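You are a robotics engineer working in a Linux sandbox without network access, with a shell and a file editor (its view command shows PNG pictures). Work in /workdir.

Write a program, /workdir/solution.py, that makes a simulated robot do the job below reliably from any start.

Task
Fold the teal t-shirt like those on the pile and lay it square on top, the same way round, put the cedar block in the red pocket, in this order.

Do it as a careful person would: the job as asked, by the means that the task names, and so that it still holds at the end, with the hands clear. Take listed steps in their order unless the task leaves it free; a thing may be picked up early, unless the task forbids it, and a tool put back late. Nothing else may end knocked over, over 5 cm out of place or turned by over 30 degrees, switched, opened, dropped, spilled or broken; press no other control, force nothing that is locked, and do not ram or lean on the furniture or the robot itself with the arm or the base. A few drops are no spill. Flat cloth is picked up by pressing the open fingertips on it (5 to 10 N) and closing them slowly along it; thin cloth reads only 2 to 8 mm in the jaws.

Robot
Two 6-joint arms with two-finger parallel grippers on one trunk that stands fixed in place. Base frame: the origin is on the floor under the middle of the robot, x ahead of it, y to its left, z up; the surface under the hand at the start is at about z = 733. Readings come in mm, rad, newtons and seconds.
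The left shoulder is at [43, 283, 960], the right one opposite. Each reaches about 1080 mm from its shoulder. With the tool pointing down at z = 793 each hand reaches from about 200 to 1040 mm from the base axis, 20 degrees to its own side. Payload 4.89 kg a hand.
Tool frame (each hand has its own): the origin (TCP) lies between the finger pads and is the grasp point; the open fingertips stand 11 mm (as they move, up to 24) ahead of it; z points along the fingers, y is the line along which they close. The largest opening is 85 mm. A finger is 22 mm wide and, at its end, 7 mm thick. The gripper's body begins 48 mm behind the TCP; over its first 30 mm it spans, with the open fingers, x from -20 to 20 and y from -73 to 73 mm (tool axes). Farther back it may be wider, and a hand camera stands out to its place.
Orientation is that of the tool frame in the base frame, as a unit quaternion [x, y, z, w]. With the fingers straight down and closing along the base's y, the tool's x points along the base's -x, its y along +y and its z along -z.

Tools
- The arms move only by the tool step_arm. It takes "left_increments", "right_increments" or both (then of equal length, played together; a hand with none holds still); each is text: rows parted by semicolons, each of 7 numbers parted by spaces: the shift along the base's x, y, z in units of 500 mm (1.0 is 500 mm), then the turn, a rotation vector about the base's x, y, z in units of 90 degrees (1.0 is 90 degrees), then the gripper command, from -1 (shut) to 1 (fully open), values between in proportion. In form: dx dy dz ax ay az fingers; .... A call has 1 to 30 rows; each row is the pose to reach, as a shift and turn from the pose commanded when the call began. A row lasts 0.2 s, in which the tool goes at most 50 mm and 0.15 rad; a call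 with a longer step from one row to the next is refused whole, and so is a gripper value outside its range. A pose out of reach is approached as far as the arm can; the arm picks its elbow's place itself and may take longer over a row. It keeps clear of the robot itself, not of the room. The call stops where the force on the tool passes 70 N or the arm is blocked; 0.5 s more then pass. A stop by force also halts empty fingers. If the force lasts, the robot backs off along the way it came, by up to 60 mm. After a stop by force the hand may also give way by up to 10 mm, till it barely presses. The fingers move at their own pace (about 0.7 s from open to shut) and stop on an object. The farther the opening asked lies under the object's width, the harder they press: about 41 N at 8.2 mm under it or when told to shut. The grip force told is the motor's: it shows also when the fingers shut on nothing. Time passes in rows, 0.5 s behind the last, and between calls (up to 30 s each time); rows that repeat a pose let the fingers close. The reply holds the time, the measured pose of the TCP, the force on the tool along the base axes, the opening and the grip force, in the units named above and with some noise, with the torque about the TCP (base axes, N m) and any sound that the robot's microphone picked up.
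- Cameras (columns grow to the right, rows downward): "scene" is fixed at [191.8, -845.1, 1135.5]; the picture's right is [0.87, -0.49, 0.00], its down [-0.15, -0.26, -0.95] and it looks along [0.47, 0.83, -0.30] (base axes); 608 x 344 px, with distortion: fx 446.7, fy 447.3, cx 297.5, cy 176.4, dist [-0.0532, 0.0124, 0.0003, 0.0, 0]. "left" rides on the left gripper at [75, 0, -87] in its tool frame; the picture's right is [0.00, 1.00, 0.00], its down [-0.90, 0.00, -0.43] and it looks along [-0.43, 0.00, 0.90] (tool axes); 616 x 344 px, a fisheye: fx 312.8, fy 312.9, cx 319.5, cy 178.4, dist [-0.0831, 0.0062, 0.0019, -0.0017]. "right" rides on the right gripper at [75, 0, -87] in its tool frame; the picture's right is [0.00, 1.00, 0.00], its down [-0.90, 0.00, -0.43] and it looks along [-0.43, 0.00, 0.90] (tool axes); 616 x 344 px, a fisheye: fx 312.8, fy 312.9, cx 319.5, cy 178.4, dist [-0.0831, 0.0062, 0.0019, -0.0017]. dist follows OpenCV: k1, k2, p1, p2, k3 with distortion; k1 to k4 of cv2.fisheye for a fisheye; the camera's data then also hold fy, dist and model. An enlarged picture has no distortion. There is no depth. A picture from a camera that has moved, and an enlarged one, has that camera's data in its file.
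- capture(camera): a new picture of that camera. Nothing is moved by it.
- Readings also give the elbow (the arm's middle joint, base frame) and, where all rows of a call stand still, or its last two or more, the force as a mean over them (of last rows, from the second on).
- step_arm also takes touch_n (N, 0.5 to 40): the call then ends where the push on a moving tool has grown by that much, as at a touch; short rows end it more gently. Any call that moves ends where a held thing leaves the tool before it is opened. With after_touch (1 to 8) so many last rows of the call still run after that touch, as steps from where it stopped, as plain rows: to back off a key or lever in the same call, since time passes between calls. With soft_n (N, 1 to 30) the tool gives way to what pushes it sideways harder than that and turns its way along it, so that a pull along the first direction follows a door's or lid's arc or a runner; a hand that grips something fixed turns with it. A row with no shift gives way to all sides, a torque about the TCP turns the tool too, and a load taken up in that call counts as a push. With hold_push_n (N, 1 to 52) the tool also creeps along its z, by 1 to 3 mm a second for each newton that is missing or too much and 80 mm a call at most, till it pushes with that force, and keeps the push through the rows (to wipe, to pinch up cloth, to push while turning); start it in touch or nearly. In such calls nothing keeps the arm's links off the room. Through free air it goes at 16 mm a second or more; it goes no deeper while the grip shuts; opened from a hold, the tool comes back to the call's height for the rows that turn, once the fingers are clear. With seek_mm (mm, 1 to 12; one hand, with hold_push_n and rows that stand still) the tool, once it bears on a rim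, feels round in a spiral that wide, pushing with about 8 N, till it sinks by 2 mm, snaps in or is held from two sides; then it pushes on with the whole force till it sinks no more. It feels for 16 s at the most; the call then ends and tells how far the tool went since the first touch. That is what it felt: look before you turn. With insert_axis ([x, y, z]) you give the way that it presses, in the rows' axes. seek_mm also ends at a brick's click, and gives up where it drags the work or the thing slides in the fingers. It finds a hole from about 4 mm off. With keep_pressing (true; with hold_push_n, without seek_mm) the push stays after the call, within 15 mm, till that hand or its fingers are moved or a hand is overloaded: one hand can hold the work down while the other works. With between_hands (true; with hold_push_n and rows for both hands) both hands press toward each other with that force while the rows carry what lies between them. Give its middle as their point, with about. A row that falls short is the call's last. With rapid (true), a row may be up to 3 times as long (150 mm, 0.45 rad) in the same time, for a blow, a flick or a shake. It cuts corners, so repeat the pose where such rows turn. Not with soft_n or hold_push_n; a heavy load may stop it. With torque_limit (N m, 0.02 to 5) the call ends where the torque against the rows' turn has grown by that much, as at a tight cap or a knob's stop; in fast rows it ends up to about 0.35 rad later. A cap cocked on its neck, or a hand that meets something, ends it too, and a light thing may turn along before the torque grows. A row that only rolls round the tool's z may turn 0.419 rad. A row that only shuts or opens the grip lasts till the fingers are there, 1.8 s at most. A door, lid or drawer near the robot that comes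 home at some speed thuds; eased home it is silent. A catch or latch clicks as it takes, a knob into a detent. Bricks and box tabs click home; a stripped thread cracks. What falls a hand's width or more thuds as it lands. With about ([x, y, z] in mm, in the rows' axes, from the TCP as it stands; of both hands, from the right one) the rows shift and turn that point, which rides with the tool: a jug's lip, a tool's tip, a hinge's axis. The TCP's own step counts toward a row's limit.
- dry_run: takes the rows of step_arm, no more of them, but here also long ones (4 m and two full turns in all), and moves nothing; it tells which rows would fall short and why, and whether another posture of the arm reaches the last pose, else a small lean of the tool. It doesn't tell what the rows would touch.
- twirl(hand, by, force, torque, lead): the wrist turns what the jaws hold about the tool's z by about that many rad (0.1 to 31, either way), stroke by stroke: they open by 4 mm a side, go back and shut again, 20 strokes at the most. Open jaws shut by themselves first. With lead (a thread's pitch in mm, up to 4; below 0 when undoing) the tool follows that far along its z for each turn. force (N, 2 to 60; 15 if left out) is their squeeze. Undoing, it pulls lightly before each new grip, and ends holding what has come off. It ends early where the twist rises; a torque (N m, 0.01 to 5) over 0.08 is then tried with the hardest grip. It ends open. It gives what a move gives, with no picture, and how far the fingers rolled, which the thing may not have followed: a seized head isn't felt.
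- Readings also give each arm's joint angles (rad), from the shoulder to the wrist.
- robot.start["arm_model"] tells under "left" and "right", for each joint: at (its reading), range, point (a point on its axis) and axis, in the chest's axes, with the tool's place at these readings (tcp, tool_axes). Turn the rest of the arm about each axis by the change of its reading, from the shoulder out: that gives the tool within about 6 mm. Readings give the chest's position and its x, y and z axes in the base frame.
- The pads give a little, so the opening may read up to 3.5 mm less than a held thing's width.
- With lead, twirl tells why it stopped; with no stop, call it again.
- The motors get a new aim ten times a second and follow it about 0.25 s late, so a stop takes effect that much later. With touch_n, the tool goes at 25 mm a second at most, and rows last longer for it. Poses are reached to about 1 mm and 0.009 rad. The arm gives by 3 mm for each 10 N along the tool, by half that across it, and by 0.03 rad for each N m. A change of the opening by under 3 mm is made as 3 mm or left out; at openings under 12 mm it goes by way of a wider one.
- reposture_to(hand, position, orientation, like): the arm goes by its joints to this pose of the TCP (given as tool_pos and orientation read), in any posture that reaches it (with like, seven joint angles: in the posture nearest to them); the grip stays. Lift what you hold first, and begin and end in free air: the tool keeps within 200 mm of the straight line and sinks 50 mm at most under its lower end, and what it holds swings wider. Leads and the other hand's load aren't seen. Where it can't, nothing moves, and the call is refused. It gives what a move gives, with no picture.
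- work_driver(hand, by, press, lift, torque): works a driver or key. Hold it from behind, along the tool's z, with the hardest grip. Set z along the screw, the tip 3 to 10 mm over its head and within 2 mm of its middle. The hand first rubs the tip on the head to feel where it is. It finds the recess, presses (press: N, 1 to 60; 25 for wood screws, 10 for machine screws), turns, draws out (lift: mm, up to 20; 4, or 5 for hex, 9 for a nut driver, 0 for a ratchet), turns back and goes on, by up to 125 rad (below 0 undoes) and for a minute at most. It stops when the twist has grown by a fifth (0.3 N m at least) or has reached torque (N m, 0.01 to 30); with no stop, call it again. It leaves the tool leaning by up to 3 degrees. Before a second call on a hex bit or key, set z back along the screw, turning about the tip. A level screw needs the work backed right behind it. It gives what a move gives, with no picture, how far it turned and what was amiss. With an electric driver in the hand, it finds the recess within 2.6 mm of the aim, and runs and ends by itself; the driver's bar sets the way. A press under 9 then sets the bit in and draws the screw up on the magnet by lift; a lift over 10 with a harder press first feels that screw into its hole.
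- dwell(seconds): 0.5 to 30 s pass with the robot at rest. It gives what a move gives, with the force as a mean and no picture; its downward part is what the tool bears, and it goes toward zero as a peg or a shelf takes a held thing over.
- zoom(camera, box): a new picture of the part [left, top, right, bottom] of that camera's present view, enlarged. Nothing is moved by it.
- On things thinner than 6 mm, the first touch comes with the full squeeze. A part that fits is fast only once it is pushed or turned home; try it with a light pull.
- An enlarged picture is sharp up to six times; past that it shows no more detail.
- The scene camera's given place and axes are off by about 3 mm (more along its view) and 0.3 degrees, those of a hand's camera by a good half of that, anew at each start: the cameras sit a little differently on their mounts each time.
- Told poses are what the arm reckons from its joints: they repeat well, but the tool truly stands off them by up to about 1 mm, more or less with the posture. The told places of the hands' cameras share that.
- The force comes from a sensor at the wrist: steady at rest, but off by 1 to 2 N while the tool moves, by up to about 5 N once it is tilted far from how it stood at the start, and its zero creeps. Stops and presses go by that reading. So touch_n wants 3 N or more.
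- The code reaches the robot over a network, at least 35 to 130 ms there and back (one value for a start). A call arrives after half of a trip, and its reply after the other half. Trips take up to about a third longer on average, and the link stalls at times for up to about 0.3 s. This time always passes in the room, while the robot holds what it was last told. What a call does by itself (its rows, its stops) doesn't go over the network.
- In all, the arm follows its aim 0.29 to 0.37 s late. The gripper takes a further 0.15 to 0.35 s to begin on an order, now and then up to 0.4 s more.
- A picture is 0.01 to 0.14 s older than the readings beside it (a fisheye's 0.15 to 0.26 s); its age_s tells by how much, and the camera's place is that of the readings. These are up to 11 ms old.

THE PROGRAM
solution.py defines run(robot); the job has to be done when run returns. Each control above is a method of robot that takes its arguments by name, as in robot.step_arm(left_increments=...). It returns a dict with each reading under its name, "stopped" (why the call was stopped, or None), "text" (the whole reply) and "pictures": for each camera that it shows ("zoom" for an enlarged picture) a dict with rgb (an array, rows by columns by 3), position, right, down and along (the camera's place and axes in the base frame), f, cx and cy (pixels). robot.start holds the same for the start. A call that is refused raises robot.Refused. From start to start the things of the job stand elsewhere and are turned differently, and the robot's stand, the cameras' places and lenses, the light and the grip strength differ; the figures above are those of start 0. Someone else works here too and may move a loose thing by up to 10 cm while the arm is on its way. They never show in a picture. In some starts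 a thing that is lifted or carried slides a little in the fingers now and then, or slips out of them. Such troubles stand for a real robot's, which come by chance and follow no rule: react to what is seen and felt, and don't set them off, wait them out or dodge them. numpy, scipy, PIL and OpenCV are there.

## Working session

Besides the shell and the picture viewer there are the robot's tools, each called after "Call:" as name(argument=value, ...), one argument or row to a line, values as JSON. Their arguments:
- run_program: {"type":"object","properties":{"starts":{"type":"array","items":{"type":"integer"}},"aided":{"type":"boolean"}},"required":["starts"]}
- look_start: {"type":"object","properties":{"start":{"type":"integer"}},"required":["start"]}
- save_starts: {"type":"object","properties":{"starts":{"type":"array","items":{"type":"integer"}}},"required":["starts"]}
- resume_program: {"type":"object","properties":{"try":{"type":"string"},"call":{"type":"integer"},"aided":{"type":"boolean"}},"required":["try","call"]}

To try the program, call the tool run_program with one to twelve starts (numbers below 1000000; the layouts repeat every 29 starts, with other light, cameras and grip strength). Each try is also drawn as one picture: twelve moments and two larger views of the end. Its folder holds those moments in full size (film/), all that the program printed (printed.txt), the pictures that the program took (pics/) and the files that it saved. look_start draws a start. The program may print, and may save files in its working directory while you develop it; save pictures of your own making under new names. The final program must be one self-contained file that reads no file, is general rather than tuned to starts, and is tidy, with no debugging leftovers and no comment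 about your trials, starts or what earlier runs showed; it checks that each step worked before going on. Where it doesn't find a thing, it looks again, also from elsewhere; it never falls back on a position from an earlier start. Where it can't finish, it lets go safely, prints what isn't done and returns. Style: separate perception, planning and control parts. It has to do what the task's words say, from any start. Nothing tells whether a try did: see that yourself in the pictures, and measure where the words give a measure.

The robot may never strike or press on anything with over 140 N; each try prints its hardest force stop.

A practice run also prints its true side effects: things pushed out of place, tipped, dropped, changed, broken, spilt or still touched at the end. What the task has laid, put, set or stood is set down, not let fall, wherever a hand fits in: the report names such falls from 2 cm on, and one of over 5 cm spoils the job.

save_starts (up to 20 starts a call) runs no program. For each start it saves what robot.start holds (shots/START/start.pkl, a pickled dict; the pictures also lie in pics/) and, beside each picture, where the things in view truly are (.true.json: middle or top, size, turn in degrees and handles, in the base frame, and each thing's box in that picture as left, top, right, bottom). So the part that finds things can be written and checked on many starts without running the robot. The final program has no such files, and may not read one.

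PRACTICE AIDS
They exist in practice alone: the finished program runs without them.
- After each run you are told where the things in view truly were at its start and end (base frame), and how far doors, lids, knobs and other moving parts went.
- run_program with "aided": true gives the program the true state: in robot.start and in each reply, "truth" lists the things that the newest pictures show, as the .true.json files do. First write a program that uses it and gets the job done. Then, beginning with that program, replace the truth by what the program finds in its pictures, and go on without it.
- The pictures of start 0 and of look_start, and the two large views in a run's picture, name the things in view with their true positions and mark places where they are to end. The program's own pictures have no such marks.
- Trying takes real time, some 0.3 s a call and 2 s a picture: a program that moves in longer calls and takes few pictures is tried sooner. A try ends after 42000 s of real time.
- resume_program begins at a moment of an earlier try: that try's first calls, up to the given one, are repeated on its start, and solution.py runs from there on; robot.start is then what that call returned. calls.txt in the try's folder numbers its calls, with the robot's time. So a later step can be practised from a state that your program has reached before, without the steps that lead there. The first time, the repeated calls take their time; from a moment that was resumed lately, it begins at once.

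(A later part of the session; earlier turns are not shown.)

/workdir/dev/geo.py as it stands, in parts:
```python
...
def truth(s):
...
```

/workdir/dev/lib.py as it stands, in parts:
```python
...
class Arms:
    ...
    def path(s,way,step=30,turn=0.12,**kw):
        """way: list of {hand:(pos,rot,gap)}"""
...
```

View /workdir/dev/v.jpg

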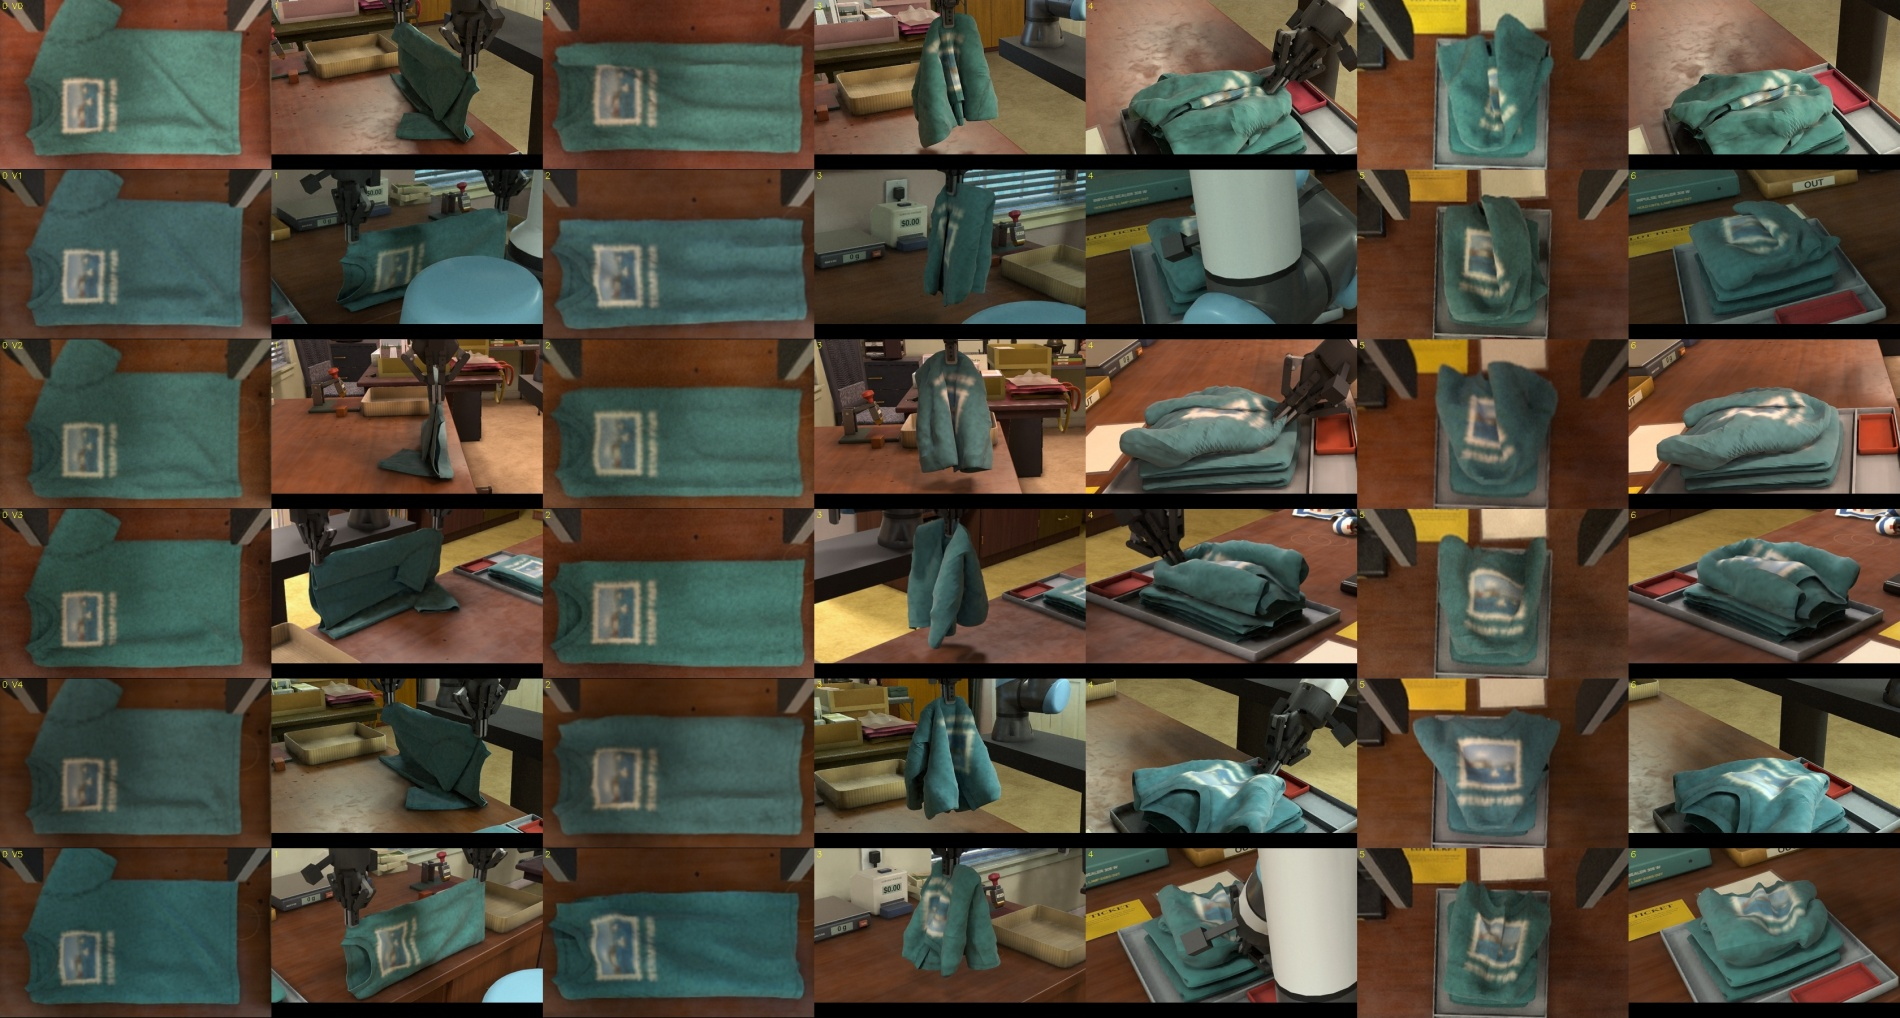

